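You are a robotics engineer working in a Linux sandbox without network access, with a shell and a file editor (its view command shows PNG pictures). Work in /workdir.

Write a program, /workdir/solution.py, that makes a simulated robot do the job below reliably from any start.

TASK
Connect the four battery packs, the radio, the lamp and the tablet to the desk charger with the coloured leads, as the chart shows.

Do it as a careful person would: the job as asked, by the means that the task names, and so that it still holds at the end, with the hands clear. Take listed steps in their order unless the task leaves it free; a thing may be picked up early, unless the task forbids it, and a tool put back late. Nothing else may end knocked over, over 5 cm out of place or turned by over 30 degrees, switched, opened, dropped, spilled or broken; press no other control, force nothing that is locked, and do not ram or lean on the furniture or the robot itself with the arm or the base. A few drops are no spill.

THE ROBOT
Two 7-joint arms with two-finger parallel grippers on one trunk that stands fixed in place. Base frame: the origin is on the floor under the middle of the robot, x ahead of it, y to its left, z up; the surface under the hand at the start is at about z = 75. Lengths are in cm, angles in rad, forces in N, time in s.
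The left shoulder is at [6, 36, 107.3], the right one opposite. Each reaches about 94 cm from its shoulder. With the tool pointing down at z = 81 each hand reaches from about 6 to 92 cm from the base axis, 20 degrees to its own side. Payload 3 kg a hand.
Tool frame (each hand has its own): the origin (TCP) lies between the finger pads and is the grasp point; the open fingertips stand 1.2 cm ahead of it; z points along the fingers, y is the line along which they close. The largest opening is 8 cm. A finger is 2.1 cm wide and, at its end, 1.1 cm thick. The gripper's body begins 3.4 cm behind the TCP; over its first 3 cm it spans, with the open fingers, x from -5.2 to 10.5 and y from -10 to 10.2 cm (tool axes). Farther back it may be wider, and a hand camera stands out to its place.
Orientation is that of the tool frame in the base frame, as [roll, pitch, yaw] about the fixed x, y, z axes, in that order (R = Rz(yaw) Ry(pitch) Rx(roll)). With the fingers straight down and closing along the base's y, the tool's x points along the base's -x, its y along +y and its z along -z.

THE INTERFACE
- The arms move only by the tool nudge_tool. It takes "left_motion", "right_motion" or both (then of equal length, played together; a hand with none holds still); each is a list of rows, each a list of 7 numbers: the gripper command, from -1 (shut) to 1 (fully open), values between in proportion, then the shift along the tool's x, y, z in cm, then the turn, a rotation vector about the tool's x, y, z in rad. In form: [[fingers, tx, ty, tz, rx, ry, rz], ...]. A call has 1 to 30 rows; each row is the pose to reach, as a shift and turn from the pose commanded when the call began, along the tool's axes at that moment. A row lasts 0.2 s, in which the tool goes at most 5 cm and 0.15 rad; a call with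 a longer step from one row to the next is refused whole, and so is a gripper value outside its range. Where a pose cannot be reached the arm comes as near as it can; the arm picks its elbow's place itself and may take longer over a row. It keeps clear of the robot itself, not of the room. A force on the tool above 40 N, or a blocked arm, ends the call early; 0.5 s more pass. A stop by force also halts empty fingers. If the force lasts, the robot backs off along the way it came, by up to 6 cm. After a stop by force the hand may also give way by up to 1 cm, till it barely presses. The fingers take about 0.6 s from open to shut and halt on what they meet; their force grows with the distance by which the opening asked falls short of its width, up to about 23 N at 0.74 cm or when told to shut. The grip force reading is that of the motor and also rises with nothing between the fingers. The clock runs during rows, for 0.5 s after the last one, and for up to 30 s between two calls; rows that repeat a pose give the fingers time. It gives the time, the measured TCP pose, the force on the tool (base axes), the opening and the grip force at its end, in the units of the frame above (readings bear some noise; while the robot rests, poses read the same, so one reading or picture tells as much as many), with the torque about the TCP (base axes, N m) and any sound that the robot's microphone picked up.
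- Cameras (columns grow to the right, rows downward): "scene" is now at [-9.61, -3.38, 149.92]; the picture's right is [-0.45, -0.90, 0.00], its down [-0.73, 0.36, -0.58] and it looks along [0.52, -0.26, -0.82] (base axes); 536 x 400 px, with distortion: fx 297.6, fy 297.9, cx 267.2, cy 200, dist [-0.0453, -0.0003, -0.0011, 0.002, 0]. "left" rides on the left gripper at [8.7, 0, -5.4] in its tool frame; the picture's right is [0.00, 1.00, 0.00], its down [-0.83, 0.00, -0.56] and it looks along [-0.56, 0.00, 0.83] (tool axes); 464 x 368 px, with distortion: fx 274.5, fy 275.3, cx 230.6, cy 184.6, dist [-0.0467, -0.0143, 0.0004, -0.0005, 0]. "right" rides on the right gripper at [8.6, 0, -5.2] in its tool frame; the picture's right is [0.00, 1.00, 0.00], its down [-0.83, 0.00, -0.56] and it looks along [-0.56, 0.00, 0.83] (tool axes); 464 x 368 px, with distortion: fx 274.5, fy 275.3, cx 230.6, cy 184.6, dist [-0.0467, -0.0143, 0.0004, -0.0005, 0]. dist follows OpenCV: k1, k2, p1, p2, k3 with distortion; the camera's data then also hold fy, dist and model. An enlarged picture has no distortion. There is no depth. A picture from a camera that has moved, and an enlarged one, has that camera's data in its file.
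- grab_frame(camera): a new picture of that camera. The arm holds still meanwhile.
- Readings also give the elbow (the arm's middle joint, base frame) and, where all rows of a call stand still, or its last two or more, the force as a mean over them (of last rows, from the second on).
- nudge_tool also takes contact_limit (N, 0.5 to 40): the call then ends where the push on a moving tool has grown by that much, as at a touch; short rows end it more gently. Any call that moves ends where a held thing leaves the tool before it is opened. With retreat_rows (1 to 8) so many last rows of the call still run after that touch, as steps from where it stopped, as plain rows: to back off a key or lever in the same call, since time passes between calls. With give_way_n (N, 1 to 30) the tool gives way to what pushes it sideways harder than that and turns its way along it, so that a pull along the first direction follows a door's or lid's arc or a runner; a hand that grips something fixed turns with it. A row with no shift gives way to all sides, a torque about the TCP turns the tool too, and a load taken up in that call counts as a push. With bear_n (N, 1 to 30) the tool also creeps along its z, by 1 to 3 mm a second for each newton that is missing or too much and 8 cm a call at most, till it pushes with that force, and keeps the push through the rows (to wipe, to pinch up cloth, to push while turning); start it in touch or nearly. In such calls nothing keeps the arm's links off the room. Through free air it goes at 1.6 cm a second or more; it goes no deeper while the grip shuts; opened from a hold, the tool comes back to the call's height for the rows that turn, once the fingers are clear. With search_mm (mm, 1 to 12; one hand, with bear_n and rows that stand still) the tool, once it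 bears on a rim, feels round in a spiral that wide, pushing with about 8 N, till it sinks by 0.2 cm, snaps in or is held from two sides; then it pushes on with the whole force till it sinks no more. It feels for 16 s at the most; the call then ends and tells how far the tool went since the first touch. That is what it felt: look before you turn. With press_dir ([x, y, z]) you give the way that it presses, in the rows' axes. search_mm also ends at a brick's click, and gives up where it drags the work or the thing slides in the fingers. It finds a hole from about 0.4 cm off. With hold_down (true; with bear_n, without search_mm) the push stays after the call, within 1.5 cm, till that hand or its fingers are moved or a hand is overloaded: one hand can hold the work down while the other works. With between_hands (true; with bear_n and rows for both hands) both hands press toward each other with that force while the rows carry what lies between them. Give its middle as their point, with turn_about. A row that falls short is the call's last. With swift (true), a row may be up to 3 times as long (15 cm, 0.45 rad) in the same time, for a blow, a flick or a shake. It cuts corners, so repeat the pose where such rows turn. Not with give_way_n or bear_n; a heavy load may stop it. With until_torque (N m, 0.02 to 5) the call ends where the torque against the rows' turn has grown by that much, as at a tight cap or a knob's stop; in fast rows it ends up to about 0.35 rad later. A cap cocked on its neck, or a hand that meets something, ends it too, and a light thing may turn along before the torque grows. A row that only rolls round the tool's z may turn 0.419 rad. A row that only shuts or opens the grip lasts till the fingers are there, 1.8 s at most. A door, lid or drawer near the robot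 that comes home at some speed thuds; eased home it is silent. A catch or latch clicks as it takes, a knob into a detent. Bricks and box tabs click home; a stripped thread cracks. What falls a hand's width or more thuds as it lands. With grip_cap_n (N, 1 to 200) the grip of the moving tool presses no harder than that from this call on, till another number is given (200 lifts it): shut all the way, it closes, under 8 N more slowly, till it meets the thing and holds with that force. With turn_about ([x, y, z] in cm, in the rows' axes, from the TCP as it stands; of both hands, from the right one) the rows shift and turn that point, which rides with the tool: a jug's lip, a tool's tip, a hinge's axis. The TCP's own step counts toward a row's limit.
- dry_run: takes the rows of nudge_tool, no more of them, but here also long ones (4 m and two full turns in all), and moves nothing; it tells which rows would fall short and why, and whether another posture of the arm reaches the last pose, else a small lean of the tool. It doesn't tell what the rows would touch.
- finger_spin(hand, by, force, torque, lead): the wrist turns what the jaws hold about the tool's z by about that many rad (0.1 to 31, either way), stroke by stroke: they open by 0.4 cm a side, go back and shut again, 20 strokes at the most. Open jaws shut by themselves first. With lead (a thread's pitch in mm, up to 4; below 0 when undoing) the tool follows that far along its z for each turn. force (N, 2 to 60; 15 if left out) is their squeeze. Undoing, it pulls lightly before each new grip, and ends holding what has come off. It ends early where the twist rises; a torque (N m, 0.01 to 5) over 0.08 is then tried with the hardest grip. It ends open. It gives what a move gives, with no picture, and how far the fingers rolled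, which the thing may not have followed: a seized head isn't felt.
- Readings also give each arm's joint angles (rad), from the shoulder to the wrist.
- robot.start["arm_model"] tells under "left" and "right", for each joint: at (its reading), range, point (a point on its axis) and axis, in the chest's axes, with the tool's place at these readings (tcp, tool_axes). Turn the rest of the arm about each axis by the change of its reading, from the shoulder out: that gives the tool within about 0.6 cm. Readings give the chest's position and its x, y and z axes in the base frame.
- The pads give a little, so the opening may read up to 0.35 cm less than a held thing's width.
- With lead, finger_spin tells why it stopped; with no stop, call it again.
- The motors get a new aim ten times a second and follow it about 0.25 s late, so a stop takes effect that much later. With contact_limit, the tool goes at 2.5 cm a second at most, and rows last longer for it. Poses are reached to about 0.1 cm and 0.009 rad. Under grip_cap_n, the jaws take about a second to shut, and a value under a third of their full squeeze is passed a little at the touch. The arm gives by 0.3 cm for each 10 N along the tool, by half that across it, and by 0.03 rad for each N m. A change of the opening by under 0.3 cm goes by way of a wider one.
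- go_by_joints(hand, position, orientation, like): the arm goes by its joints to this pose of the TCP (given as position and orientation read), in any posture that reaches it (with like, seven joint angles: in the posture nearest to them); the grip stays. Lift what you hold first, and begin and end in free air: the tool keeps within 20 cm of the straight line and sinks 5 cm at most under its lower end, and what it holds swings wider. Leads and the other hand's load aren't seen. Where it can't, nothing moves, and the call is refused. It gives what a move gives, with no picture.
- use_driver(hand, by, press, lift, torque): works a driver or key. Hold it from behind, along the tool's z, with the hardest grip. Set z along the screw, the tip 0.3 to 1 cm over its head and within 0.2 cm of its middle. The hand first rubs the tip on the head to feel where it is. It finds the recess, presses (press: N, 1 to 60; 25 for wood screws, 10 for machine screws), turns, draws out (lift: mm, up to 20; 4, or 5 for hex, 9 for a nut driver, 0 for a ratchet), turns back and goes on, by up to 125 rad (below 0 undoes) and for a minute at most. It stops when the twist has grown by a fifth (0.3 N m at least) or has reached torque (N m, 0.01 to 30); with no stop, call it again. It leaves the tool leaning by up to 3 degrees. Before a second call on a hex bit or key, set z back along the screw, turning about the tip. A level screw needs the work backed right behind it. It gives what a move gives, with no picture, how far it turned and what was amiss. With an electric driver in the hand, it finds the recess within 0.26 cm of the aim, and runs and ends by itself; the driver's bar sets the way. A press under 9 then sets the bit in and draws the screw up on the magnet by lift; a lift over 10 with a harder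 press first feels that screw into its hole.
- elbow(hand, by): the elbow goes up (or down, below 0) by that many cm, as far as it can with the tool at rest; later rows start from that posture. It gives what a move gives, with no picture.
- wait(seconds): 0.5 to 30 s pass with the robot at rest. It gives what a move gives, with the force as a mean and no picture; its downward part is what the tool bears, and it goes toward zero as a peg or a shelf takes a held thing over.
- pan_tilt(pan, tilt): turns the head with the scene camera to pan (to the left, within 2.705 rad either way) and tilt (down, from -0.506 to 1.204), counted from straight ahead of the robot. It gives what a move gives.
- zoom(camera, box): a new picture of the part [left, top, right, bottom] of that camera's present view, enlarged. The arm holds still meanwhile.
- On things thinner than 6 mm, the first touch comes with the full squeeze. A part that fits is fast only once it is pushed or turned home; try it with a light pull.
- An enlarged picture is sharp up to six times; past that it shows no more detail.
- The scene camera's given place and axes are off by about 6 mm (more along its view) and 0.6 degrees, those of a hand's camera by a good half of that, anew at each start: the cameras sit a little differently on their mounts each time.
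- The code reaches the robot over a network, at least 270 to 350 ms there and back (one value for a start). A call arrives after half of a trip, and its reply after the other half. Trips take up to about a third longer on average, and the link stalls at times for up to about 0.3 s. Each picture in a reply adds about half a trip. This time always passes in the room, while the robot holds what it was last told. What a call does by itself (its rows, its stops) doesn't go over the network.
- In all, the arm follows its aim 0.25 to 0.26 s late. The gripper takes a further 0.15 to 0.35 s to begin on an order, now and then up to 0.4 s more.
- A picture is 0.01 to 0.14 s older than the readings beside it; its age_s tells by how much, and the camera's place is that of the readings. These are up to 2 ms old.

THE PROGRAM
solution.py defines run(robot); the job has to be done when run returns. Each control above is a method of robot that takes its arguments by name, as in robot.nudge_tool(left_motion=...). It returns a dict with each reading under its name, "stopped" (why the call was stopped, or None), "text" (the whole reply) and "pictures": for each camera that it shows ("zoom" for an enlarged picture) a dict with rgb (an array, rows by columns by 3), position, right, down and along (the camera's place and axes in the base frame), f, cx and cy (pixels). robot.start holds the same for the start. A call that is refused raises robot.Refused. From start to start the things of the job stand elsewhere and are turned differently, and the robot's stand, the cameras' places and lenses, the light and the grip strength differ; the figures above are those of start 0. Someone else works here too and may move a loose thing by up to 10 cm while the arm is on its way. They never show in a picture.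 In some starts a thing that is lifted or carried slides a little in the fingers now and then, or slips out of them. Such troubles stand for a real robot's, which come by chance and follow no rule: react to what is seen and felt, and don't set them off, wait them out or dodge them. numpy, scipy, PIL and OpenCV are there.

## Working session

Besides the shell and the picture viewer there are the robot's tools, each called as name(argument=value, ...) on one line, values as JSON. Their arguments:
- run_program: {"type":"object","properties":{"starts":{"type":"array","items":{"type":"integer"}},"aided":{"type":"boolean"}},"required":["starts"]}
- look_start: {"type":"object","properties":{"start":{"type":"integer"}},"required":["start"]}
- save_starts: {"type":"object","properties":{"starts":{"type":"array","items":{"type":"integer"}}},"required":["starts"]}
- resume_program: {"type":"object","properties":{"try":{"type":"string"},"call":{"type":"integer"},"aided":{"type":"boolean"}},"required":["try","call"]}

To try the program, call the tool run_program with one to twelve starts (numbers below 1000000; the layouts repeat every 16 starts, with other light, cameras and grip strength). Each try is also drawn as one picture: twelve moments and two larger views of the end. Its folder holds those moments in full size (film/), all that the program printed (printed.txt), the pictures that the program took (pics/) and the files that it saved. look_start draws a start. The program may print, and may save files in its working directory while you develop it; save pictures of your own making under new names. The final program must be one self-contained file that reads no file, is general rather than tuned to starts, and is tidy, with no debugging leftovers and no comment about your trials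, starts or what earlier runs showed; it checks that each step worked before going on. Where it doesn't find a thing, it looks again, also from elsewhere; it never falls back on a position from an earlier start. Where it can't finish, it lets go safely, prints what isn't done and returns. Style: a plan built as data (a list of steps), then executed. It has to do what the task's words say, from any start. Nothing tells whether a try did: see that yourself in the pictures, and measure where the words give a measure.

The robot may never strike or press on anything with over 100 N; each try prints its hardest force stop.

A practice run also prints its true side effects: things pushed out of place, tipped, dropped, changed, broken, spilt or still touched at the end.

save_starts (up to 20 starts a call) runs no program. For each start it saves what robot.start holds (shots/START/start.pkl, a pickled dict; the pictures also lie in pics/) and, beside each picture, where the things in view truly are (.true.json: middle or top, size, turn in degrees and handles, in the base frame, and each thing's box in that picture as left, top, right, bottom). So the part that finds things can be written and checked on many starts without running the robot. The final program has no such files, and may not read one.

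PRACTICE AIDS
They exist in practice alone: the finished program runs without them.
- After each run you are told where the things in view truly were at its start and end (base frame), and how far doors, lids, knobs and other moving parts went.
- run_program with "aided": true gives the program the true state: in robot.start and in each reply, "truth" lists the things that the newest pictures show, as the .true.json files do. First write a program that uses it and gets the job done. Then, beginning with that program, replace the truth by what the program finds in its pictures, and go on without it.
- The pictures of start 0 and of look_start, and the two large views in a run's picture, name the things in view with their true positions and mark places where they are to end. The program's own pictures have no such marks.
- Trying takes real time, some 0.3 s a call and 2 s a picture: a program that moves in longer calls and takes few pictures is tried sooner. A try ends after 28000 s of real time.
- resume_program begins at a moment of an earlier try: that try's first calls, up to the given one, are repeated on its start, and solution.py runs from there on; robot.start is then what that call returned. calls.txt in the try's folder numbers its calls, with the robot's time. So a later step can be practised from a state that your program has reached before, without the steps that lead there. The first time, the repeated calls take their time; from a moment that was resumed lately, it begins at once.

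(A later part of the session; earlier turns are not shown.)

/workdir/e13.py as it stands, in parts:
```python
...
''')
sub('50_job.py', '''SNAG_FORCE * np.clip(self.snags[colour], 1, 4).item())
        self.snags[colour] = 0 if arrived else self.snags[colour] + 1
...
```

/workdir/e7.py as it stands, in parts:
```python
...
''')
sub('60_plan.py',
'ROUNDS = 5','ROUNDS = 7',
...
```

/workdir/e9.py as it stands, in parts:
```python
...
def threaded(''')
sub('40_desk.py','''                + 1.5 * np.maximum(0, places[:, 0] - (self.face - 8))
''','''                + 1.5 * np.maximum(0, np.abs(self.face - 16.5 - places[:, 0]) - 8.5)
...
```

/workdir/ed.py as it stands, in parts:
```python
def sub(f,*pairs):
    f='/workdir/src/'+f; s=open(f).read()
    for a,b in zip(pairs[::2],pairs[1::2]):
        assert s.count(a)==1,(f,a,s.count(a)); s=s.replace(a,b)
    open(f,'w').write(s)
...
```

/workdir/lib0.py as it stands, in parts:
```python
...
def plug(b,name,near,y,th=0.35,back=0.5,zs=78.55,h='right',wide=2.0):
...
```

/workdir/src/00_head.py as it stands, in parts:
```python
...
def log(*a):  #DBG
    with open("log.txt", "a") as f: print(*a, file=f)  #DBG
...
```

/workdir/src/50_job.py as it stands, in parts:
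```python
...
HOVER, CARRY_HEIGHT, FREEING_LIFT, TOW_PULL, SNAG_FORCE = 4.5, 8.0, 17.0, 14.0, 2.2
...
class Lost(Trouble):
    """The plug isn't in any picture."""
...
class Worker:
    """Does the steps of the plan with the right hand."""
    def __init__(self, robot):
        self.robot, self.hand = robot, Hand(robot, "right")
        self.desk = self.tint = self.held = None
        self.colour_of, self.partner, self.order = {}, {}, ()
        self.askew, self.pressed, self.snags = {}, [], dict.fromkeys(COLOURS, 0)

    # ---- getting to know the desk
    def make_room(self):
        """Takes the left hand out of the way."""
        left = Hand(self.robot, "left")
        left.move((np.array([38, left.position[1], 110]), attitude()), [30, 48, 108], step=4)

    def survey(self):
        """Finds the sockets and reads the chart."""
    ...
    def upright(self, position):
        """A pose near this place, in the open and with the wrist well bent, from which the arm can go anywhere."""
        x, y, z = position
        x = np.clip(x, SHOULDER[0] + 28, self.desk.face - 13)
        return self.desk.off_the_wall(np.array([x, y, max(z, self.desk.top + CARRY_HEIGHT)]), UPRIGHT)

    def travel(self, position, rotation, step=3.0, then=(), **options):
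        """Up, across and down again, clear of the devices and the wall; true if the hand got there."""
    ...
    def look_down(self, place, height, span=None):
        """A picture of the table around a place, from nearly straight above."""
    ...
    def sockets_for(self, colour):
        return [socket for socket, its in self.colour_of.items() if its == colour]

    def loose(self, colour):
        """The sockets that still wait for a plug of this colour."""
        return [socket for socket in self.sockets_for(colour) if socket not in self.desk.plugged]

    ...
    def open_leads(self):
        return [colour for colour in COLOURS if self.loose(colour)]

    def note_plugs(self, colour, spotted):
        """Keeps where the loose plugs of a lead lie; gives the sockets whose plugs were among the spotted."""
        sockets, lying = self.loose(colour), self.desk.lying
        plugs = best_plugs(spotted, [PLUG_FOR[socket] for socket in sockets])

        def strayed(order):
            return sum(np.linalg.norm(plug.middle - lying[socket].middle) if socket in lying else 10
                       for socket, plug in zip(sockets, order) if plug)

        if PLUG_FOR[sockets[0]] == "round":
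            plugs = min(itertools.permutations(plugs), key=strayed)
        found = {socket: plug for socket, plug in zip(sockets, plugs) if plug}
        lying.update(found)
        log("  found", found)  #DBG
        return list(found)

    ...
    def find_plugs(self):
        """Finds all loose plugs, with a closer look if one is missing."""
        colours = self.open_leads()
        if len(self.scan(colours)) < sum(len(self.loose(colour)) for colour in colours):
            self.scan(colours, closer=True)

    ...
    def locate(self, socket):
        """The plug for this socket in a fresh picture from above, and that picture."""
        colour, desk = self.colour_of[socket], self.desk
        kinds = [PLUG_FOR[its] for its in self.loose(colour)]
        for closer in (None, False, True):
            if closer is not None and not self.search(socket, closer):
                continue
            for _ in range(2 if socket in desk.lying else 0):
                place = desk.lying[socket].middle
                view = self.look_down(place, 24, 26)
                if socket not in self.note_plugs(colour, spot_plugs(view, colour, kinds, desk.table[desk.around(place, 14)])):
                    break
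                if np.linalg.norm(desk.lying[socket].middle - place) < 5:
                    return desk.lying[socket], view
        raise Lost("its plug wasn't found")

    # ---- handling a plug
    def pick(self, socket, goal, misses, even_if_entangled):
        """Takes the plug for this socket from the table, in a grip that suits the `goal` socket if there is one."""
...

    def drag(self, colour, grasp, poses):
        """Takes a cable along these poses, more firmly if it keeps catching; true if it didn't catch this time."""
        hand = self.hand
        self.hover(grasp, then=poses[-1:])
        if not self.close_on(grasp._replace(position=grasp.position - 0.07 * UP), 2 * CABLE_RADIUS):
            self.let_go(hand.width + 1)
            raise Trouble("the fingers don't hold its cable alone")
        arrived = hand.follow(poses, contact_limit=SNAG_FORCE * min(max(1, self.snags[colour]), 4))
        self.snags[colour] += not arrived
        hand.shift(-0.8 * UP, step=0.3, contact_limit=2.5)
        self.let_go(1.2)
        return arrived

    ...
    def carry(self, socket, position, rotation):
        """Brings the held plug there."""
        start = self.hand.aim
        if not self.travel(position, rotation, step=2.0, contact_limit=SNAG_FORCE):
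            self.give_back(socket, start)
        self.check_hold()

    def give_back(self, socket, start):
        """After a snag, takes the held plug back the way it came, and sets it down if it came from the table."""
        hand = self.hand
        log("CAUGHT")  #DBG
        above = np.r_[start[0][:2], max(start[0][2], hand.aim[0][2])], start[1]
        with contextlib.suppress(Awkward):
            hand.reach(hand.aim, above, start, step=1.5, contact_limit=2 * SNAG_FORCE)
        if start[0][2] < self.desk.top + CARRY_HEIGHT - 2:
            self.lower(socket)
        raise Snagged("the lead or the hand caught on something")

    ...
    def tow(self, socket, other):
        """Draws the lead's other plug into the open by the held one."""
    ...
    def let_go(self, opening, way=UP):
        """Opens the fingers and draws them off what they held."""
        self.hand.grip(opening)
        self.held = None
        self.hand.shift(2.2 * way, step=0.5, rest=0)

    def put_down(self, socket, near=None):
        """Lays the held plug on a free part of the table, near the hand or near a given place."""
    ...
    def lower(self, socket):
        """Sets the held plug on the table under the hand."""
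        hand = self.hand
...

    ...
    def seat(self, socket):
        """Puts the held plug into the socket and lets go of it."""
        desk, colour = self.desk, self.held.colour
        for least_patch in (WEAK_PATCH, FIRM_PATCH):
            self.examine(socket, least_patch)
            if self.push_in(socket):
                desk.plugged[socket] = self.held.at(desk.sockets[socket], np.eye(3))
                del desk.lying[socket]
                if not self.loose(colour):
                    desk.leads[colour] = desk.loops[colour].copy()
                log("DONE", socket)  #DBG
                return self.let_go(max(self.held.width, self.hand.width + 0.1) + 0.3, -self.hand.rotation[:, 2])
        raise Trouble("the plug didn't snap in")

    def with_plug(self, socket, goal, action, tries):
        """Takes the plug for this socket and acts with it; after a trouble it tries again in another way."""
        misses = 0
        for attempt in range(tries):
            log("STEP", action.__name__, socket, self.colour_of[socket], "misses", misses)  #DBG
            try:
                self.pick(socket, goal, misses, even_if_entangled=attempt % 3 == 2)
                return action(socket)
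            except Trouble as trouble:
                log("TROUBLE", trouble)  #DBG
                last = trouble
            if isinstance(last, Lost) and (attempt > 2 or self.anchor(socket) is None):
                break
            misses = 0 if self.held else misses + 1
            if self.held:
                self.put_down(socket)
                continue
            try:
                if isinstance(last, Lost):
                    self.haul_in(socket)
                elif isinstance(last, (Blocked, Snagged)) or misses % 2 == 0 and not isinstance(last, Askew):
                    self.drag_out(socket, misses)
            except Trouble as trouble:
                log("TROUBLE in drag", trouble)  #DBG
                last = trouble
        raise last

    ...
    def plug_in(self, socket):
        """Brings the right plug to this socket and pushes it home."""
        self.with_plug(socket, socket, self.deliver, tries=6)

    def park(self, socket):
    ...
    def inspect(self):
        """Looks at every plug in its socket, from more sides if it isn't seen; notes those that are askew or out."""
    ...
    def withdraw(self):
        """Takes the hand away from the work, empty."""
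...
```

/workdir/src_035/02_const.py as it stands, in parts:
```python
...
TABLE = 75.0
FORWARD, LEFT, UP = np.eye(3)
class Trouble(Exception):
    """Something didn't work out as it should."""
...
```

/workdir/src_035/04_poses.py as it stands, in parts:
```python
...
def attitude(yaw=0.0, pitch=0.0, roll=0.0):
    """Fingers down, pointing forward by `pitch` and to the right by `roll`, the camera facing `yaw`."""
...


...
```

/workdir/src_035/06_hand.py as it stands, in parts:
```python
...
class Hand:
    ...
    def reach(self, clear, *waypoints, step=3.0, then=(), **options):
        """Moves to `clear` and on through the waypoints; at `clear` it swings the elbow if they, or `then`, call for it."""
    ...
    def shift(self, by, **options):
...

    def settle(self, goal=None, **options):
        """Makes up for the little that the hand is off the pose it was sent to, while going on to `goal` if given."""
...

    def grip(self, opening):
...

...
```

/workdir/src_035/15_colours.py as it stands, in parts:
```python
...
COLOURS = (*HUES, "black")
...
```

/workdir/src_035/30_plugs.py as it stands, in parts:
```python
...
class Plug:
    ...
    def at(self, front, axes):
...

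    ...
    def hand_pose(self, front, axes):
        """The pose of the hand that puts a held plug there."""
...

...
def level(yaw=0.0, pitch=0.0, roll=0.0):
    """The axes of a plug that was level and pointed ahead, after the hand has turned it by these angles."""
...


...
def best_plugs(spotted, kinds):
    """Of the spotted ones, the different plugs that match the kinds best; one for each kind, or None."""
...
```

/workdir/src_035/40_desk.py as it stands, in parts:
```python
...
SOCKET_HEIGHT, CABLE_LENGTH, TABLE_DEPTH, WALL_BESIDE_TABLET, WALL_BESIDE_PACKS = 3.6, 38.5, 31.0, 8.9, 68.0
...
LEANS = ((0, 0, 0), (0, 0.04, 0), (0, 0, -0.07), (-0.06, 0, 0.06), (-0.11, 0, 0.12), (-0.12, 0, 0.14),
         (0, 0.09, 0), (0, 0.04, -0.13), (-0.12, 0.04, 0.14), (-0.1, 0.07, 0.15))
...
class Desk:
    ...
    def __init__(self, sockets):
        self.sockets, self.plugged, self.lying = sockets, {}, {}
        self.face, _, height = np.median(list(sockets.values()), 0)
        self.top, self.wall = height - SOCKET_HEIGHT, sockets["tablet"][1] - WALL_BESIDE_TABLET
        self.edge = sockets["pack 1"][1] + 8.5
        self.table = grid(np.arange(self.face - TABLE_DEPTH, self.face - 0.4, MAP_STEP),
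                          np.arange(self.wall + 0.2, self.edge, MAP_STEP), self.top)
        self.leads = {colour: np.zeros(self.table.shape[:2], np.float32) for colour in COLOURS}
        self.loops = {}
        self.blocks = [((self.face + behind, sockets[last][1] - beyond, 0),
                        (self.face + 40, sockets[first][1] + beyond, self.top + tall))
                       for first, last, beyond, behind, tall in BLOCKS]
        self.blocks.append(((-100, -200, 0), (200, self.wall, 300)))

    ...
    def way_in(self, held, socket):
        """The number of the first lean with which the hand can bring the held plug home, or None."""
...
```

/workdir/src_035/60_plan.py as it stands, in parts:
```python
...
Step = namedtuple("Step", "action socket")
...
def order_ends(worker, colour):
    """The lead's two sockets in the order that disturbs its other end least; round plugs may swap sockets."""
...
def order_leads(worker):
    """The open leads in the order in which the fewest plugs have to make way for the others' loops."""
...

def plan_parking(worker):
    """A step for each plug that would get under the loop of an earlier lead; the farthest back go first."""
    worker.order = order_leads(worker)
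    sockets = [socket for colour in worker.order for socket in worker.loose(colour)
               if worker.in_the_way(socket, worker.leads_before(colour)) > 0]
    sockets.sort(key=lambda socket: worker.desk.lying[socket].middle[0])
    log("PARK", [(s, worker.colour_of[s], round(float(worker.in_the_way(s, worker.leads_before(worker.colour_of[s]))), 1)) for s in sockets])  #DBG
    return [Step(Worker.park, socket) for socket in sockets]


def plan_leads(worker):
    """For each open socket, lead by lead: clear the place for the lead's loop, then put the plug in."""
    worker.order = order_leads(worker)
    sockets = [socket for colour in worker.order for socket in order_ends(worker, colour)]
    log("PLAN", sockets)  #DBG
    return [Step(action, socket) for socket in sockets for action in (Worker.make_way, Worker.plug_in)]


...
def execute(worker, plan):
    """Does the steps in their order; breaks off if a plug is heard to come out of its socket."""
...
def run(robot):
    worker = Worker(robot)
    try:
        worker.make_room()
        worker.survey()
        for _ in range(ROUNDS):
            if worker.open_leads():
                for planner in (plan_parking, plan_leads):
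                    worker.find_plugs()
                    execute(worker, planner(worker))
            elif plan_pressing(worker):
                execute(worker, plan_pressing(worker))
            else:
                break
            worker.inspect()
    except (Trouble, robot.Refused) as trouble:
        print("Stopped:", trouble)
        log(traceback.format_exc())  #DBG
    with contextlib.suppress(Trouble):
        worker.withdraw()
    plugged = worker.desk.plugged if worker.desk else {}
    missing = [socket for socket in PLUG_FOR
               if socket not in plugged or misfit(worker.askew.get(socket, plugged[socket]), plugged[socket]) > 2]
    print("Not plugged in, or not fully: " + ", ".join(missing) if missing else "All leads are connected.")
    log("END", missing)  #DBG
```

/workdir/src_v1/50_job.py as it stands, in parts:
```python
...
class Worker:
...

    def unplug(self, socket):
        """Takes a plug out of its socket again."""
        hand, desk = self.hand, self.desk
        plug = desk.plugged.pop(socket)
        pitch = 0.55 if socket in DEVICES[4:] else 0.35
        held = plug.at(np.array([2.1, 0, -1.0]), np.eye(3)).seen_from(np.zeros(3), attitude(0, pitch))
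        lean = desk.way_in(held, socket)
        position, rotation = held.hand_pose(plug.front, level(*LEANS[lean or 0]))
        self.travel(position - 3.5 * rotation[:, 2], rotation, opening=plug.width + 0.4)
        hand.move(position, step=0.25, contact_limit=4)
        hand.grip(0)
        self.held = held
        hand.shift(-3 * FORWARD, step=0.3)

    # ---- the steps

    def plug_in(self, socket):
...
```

View /workdir/m.png

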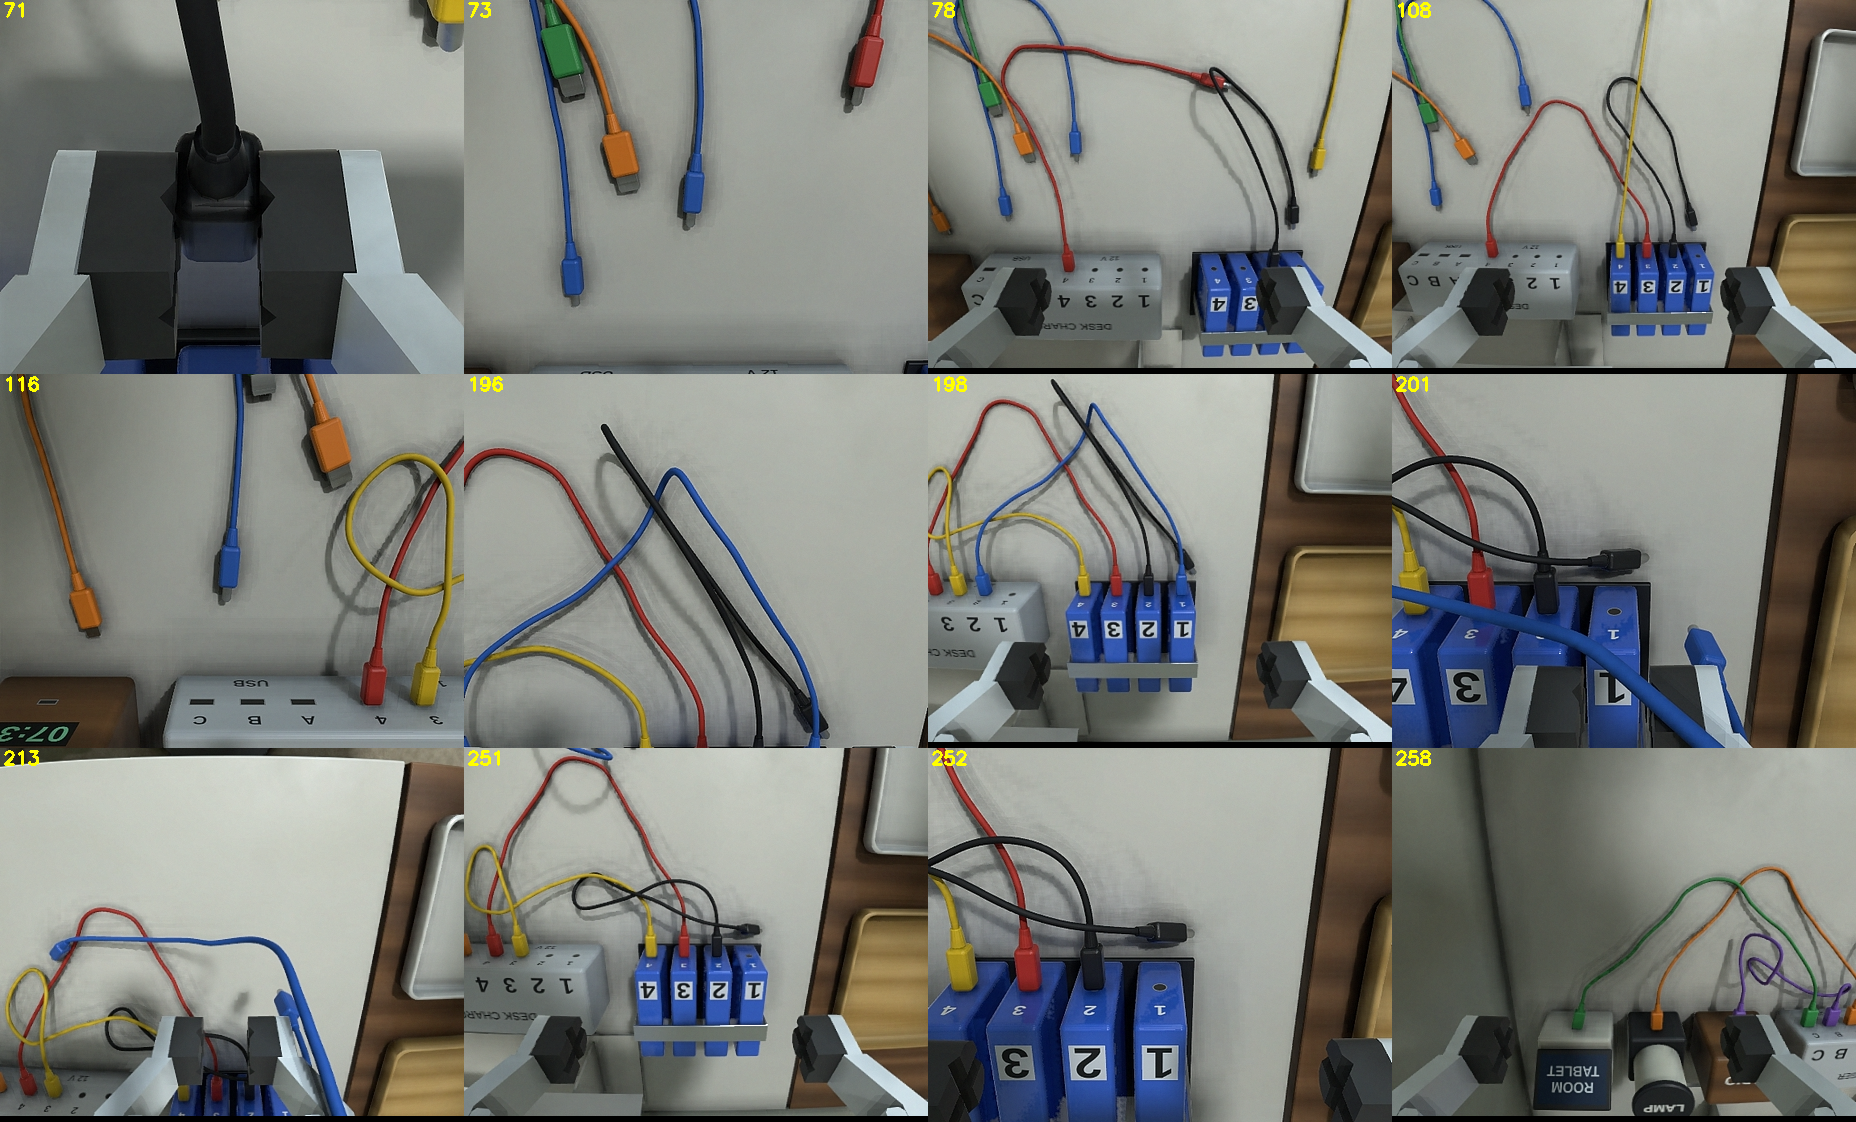

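```bash
cd /workdir && cp -r src src_038 && cat > e14.py <<'EOF'
from ed import *
sub('40_desk.py', '''        self.top, self.wall = height - SOCKET_HEIGHT, sockets["tablet"][1] - WALL_BESIDE_TABLET
        self.edge = sockets["pack 1"][1] + 8.5
''', '''        self.top = height - SOCKET_HEIGHT + np.clip(TABLE + SOCKET_HEIGHT - height, -0.1, 0.1)
        self.wall, self.edge = sockets["tablet"][1] - WALL_BESIDE_TABLET, sockets["pack 1"][1] + 8.5
''')
sub('50_job.py',
'''        self.askew, self.pressed, self.snags = {}, [], dict.fromkeys(COLOURS, 0)
''', '''        self.holds, self.snags, self.stuck = {}, dict.fromkeys(COLOURS, 0), []
        self.askew, self.pressed = {}, []
''',
'''        sockets, lying = self.loose(colour), self.desk.lying
        plugs = best_plugs(''', '''        sockets, lying = self.loose(colour), self.desk.lying
        if colour == "black":  # the shadow along the wall looks like a black lead
            spotted = [fits for fits in spotted if all(plug.middle[1] > self.desk.wall + 1.5 for plug in fits.values())]
        plugs = best_plugs(''',
'''        raise Lost("its plug wasn't found")
''', '''        desk.lying.pop(socket, None)
        raise Lost("its plug wasn't found")
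''',
'''    def drag(self, colour, grasp, poses):
        """Takes a cable along these poses, more firmly if it keeps catching; true if it didn't catch this time."""
''', '''    def hardest_pull(self, colour):
        """The force at which to stop drawing this lead; it is raised for one that keeps catching."""
        return SNAG_FORCE * min(max(1, self.snags[colour]), 4)

    def drag(self, colour, grasp, poses):
        """Pinches a cable, takes it along these poses and lets go of it; true if it didn't catch on the way."""
''',
'contact_limit=SNAG_FORCE * min(max(1, self.snags[colour]), 4))', 'contact_limit=self.hardest_pull(colour))',
'''        if not self.travel(position, rotation, step=2.0, contact_limit=SNAG_FORCE):
''', '''        if not self.travel(position, rotation, step=2.0, contact_limit=self.hardest_pull(self.held.colour)):
''',
'''        log("CAUGHT")  #DBG
''', '''        log("CAUGHT")  #DBG
        self.snags[self.held.colour] += 1
''',
'''                desk.plugged[socket] = self.held.at(desk.sockets[socket], np.eye(3))
''', '''                desk.plugged[socket], self.holds[socket] = self.held.at(desk.sockets[socket], np.eye(3)), self.held
''',
'''    def with_plug(self''', '''    def unplug(self, socket):
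        """Takes the plug in this socket as it was held before, and pulls it out."""
        hand, desk, held = self.hand, self.desk, self.holds[socket]
        position, rotation = held.hand_pose(desk.sockets[socket], level(*LEANS[desk.way_in(held, socket)]))
        if not self.travel(position - 2.5 * rotation[:, 2], rotation, opening=held.width + 0.7, then=[position, position - 3 * FORWARD]):
            raise Trouble("the hand didn't get over the plug")
        if hand.settle(position, step=0.2, contact_limit=4):
            hand.grip(0)
            if abs(hand.width - held.width) < 0.3 and hand.shift(-2.5 * FORWARD, step=0.2, contact_limit=14):
                self.held, hand.heard_pop = held, False
                del desk.plugged[socket]
                return
        self.let_go(held.width + 0.7, -rotation[:, 2])
        raise Trouble("the lead's other plug can't be pulled out")

    def with_plug(self''',
'''        """Brings the right plug to this socket and pushes it home."""
        self.with_plug(socket, socket, self.deliver, tries=6)
''', '''        """Brings the right plug to this socket and pushes it home, unless it is there already."""
        if socket not in self.desk.plugged:
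            self.stuck.append(socket)
            self.with_plug(socket, socket, self.deliver, tries=6)
            self.stuck = [other for other in self.stuck if other != socket]

    def pull_through(self, socket):
        """Tows the plug for this socket into the open by the lead's other plug, which is pulled out for that if it is in."""
        desk, partner = self.desk, self.partner[socket]
        log("PULL THROUGH", socket)  #DBG
        self.snags[self.colour_of[socket]] += 2
        try:
            if partner in desk.plugged:
                self.unplug(partner)
            else:
                self.pick(partner, None, 0, even_if_entangled=True)
            self.carry(partner, *self.upright(self.hand.aim[0]))
            self.tow(partner, desk.lying[socket])
        finally:
            if self.held:
                self.put_down(partner)
''')
sub('60_plan.py',
'''def plan_parking(worker):
''', '''def plan_freeing(worker):
    """A step for each lead with a plug that was seen, but couldn't be got to its socket."""
    stuck, worker.stuck = {worker.colour_of[socket]: socket for socket in worker.stuck if socket in worker.desk.lying}, []
    return [Step(Worker.pull_through, socket) for socket in stuck.values()]


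def plan_parking(worker):
''',
'''    """For each open socket, lead by lead: clear the place for the lead's loop, then put the plug in."""
    worker.order = order_leads(worker)
    sockets = [socket for colour in worker.order for socket in order_ends(worker, colour)]
    log("PLAN", sockets)  #DBG
    return [Step(action, socket) for socket in sockets for action in (Worker.make_way, Worker.plug_in)]
''', '''    """Lead by lead, for each open socket: clear the place for the loop, then plug in; the first end gets a second chance."""
    worker.order, plan = order_leads(worker), []
    for colour in worker.order:
        ends = order_ends(worker, colour)
        plan += [Step(action, socket) for socket in ends for action in (Worker.make_way, Worker.plug_in)]
        plan += [Step(Worker.plug_in, socket) for socket in ends[:-1]]
    log("PLAN", [s.socket for s in plan if s.action is Worker.make_way])  #DBG
    return plan
''',
'''            if worker.open_leads():
                for planner''', '''            if worker.open_leads():
                execute(worker, plan_freeing(worker))
                for planner''')
EOF
python e14.py && cat > xp7.py <<'EOF'
def run(robot):
    w = Worker(robot); w.make_room(); w.survey(); w.find_plugs(); desk, hand = w.desk, w.hand
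    n = int(round(desk.face * 2 + desk.sockets["port A"][1])) % 4
    colour, first, second, cover = [("black", "pack 2", "port 1", "red"), ("green", "tablet", "port C", "orange"), ("orange", "port A", "lamp", "purple"), ("yellow", "port 3", "pack 4", "red")][n]
    print(n, colour)
    w.order = (colour, cover)
    w.plug_in(first)
    w.pick(second, None, 0, True)
    y = np.mean([desk.sockets[s][1] for s in w.sockets_for(cover)])
    goal = np.array([desk.face - 4.5, y, desk.top + 1.8])
    w.travel(goal + 6 * UP - 6 * FORWARD, attitude(0, 0.45), step=2.0)
    hand.reach(hand.aim, goal + UP - 6 * FORWARD, goal + UP, step=1.0, contact_limit=3)
    w.lower(second)
    for s in order_ends(w, cover): w.plug_in(s)
    log("=========== set up")
    w.find_plugs()
    w.stuck = [second]
    execute(w, plan_freeing(w))
    w.look_down(np.array([desk.face - 15, y, desk.top]), 36)
    w.find_plugs()
    ends = order_ends(w, colour)
    execute(w, [Step(Worker.plug_in, s) for s in ends + ends[:1]])
    w.inspect(); print(list(desk.plugged), w.askew); w.withdraw()
EOF
python build.py xp7.py; for s in 0 1 2 3 4 5 6 7 8 9 10 11; do grep -h DESK runs/0[23]*_start$s/log.txt 2>/dev/null | head -1 | cut -c1-10; done; python - <<'EOF'
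import pickle,glob
for s in (272,274,275,276,280,281,282,285,286,287):
    m,so=pickle.load(open(f'/workdir/runs/037_start{s}/desk.pkl','rb')); import numpy as np
    f=np.median(list(so.values()),0)[0]; print(s%16, round(f*2+so['port A'][1],2), int(round(f*2+so['port A'][1]))%4)
EOF
```

```text
2116 lines
DESK [-0.1
DESK [ 0.2
DESK [ 0.2
DESK [-0.0
DESK [ 0.1
DESK [ 0.4
DESK [ 0.0
DESK [-0.0
DESK [ 0.0
DESK [-0.0
0 85.94 2
2 121.01 1
3 110.72 3
4 110.84 3
8 130.93 3
9 90.92 3
10 110.76 3
13 135.72 0
14 95.92 0
15 110.84 3
```

```bash
cd /workdir && ls && cat xp7.py && wc -l solution.py src/*.py
```

```text
build.py
caught.sh
dev.py
e1.py
e10.py
e11.py
e12.py
e13.py
e14.py
e2.py
e3.py
e4.py
e5.py
e6.py
e7.py
e8.py
e9.py
ed.py
endv.py
ev.sh
exp
kin.py
lg.sh
lib0.py
log.txt
lq.sh
m.png
m1.png
mkres.py
mont.py
mos.py
mv.sh
names.py
ov.py
pics
runs
sh.py
shots
sock.py
solution.py
src
src_023
src_025
src_027
src_028
src_032
src_035
src_038
src_old
src_v1
st.py
start0
t1.py
t10.py
t11.py
t12.py
t13.py
t14.py
t15.py
t16.py
t17.py
t18.py
t19.py
t2.py
t20.py
t21.py
t22.py
t23.py
t24.py
t25.py
t26.py
t27.py
t28.py
t29.py
t3.py
t30.py
t31.py
t32.py
t33.py
t34.py
t35.py
t36.py
t37.py
t38.py
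t39.py
t4.py
t40.pkl
t40.py
t41.py
t42.py
t43.py
t44.py
t45.py
t46.py
t47.py
t48.py
t49.py
t5.py
t6.py
t7.py
t8.py
t9.py
tr.sh
tri.py
view
xp1.py
xp2.py
xp3.py
xp4.py
xp5.py
xp6.py
xp7.py
xp_base.py
xp_res.py
def run(robot):
    w = Worker(robot); w.make_room(); w.survey(); w.find_plugs(); desk, hand = w.desk, w.hand
    n = int(round(desk.face * 2 + desk.sockets["port A"][1])) % 4
    colour, first, second, cover = [("black", "pack 2", "port 1", "red"), ("green", "tablet", "port C", "orange"), ("orange", "port A", "lamp", "purple"), ("yellow", "port 3", "pack 4", "red")][n]
    print(n, colour)
    w.order = (colour, cover)
    w.plug_in(first)
    w.pick(second, None, 0, True)
    y = np.mean([desk.sockets[s][1] for s in w.sockets_for(cover)])
    goal = np.array([desk.face - 4.5, y, desk.top + 1.8])
    w.travel(goal + 6 * UP - 6 * FORWARD, attitude(0, 0.45), step=2.0)
    hand.reach(hand.aim, goal + UP - 6 * FORWARD, goal + UP, step=1.0, contact_limit=3)
    w.lower(second)
    for s in order_ends(w, cover): w.plug_in(s)
    log("=========== set up")
    w.find_plugs()
    w.stuck = [second]
    execute(w, plan_freeing(w))
    w.look_down(np.array([desk.face - 15, y, desk.top]), 36)
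    w.find_plugs()
    ends = order_ends(w, colour)
    execute(w, [Step(Worker.plug_in, s) for s in ends + ends[:1]])
    w.inspect(); print(list(desk.plugged), w.askew); w.withdraw()
  2116 solution.py
    37 src/00_head.py
    14 src/02_const.py
    51 src/04_poses.py
    90 src/05_arm.py
   109 src/06_hand.py
    99 src/10_view.py
    22 src/15_colours.py
    47 src/20_sockets.py
   128 src/25_survey.py
   218 src/30_plugs.py
   188 src/40_desk.py
   244 src/45_grasp.py
   689 src/50_job.py
   129 src/60_plan.py
  4181 total
```

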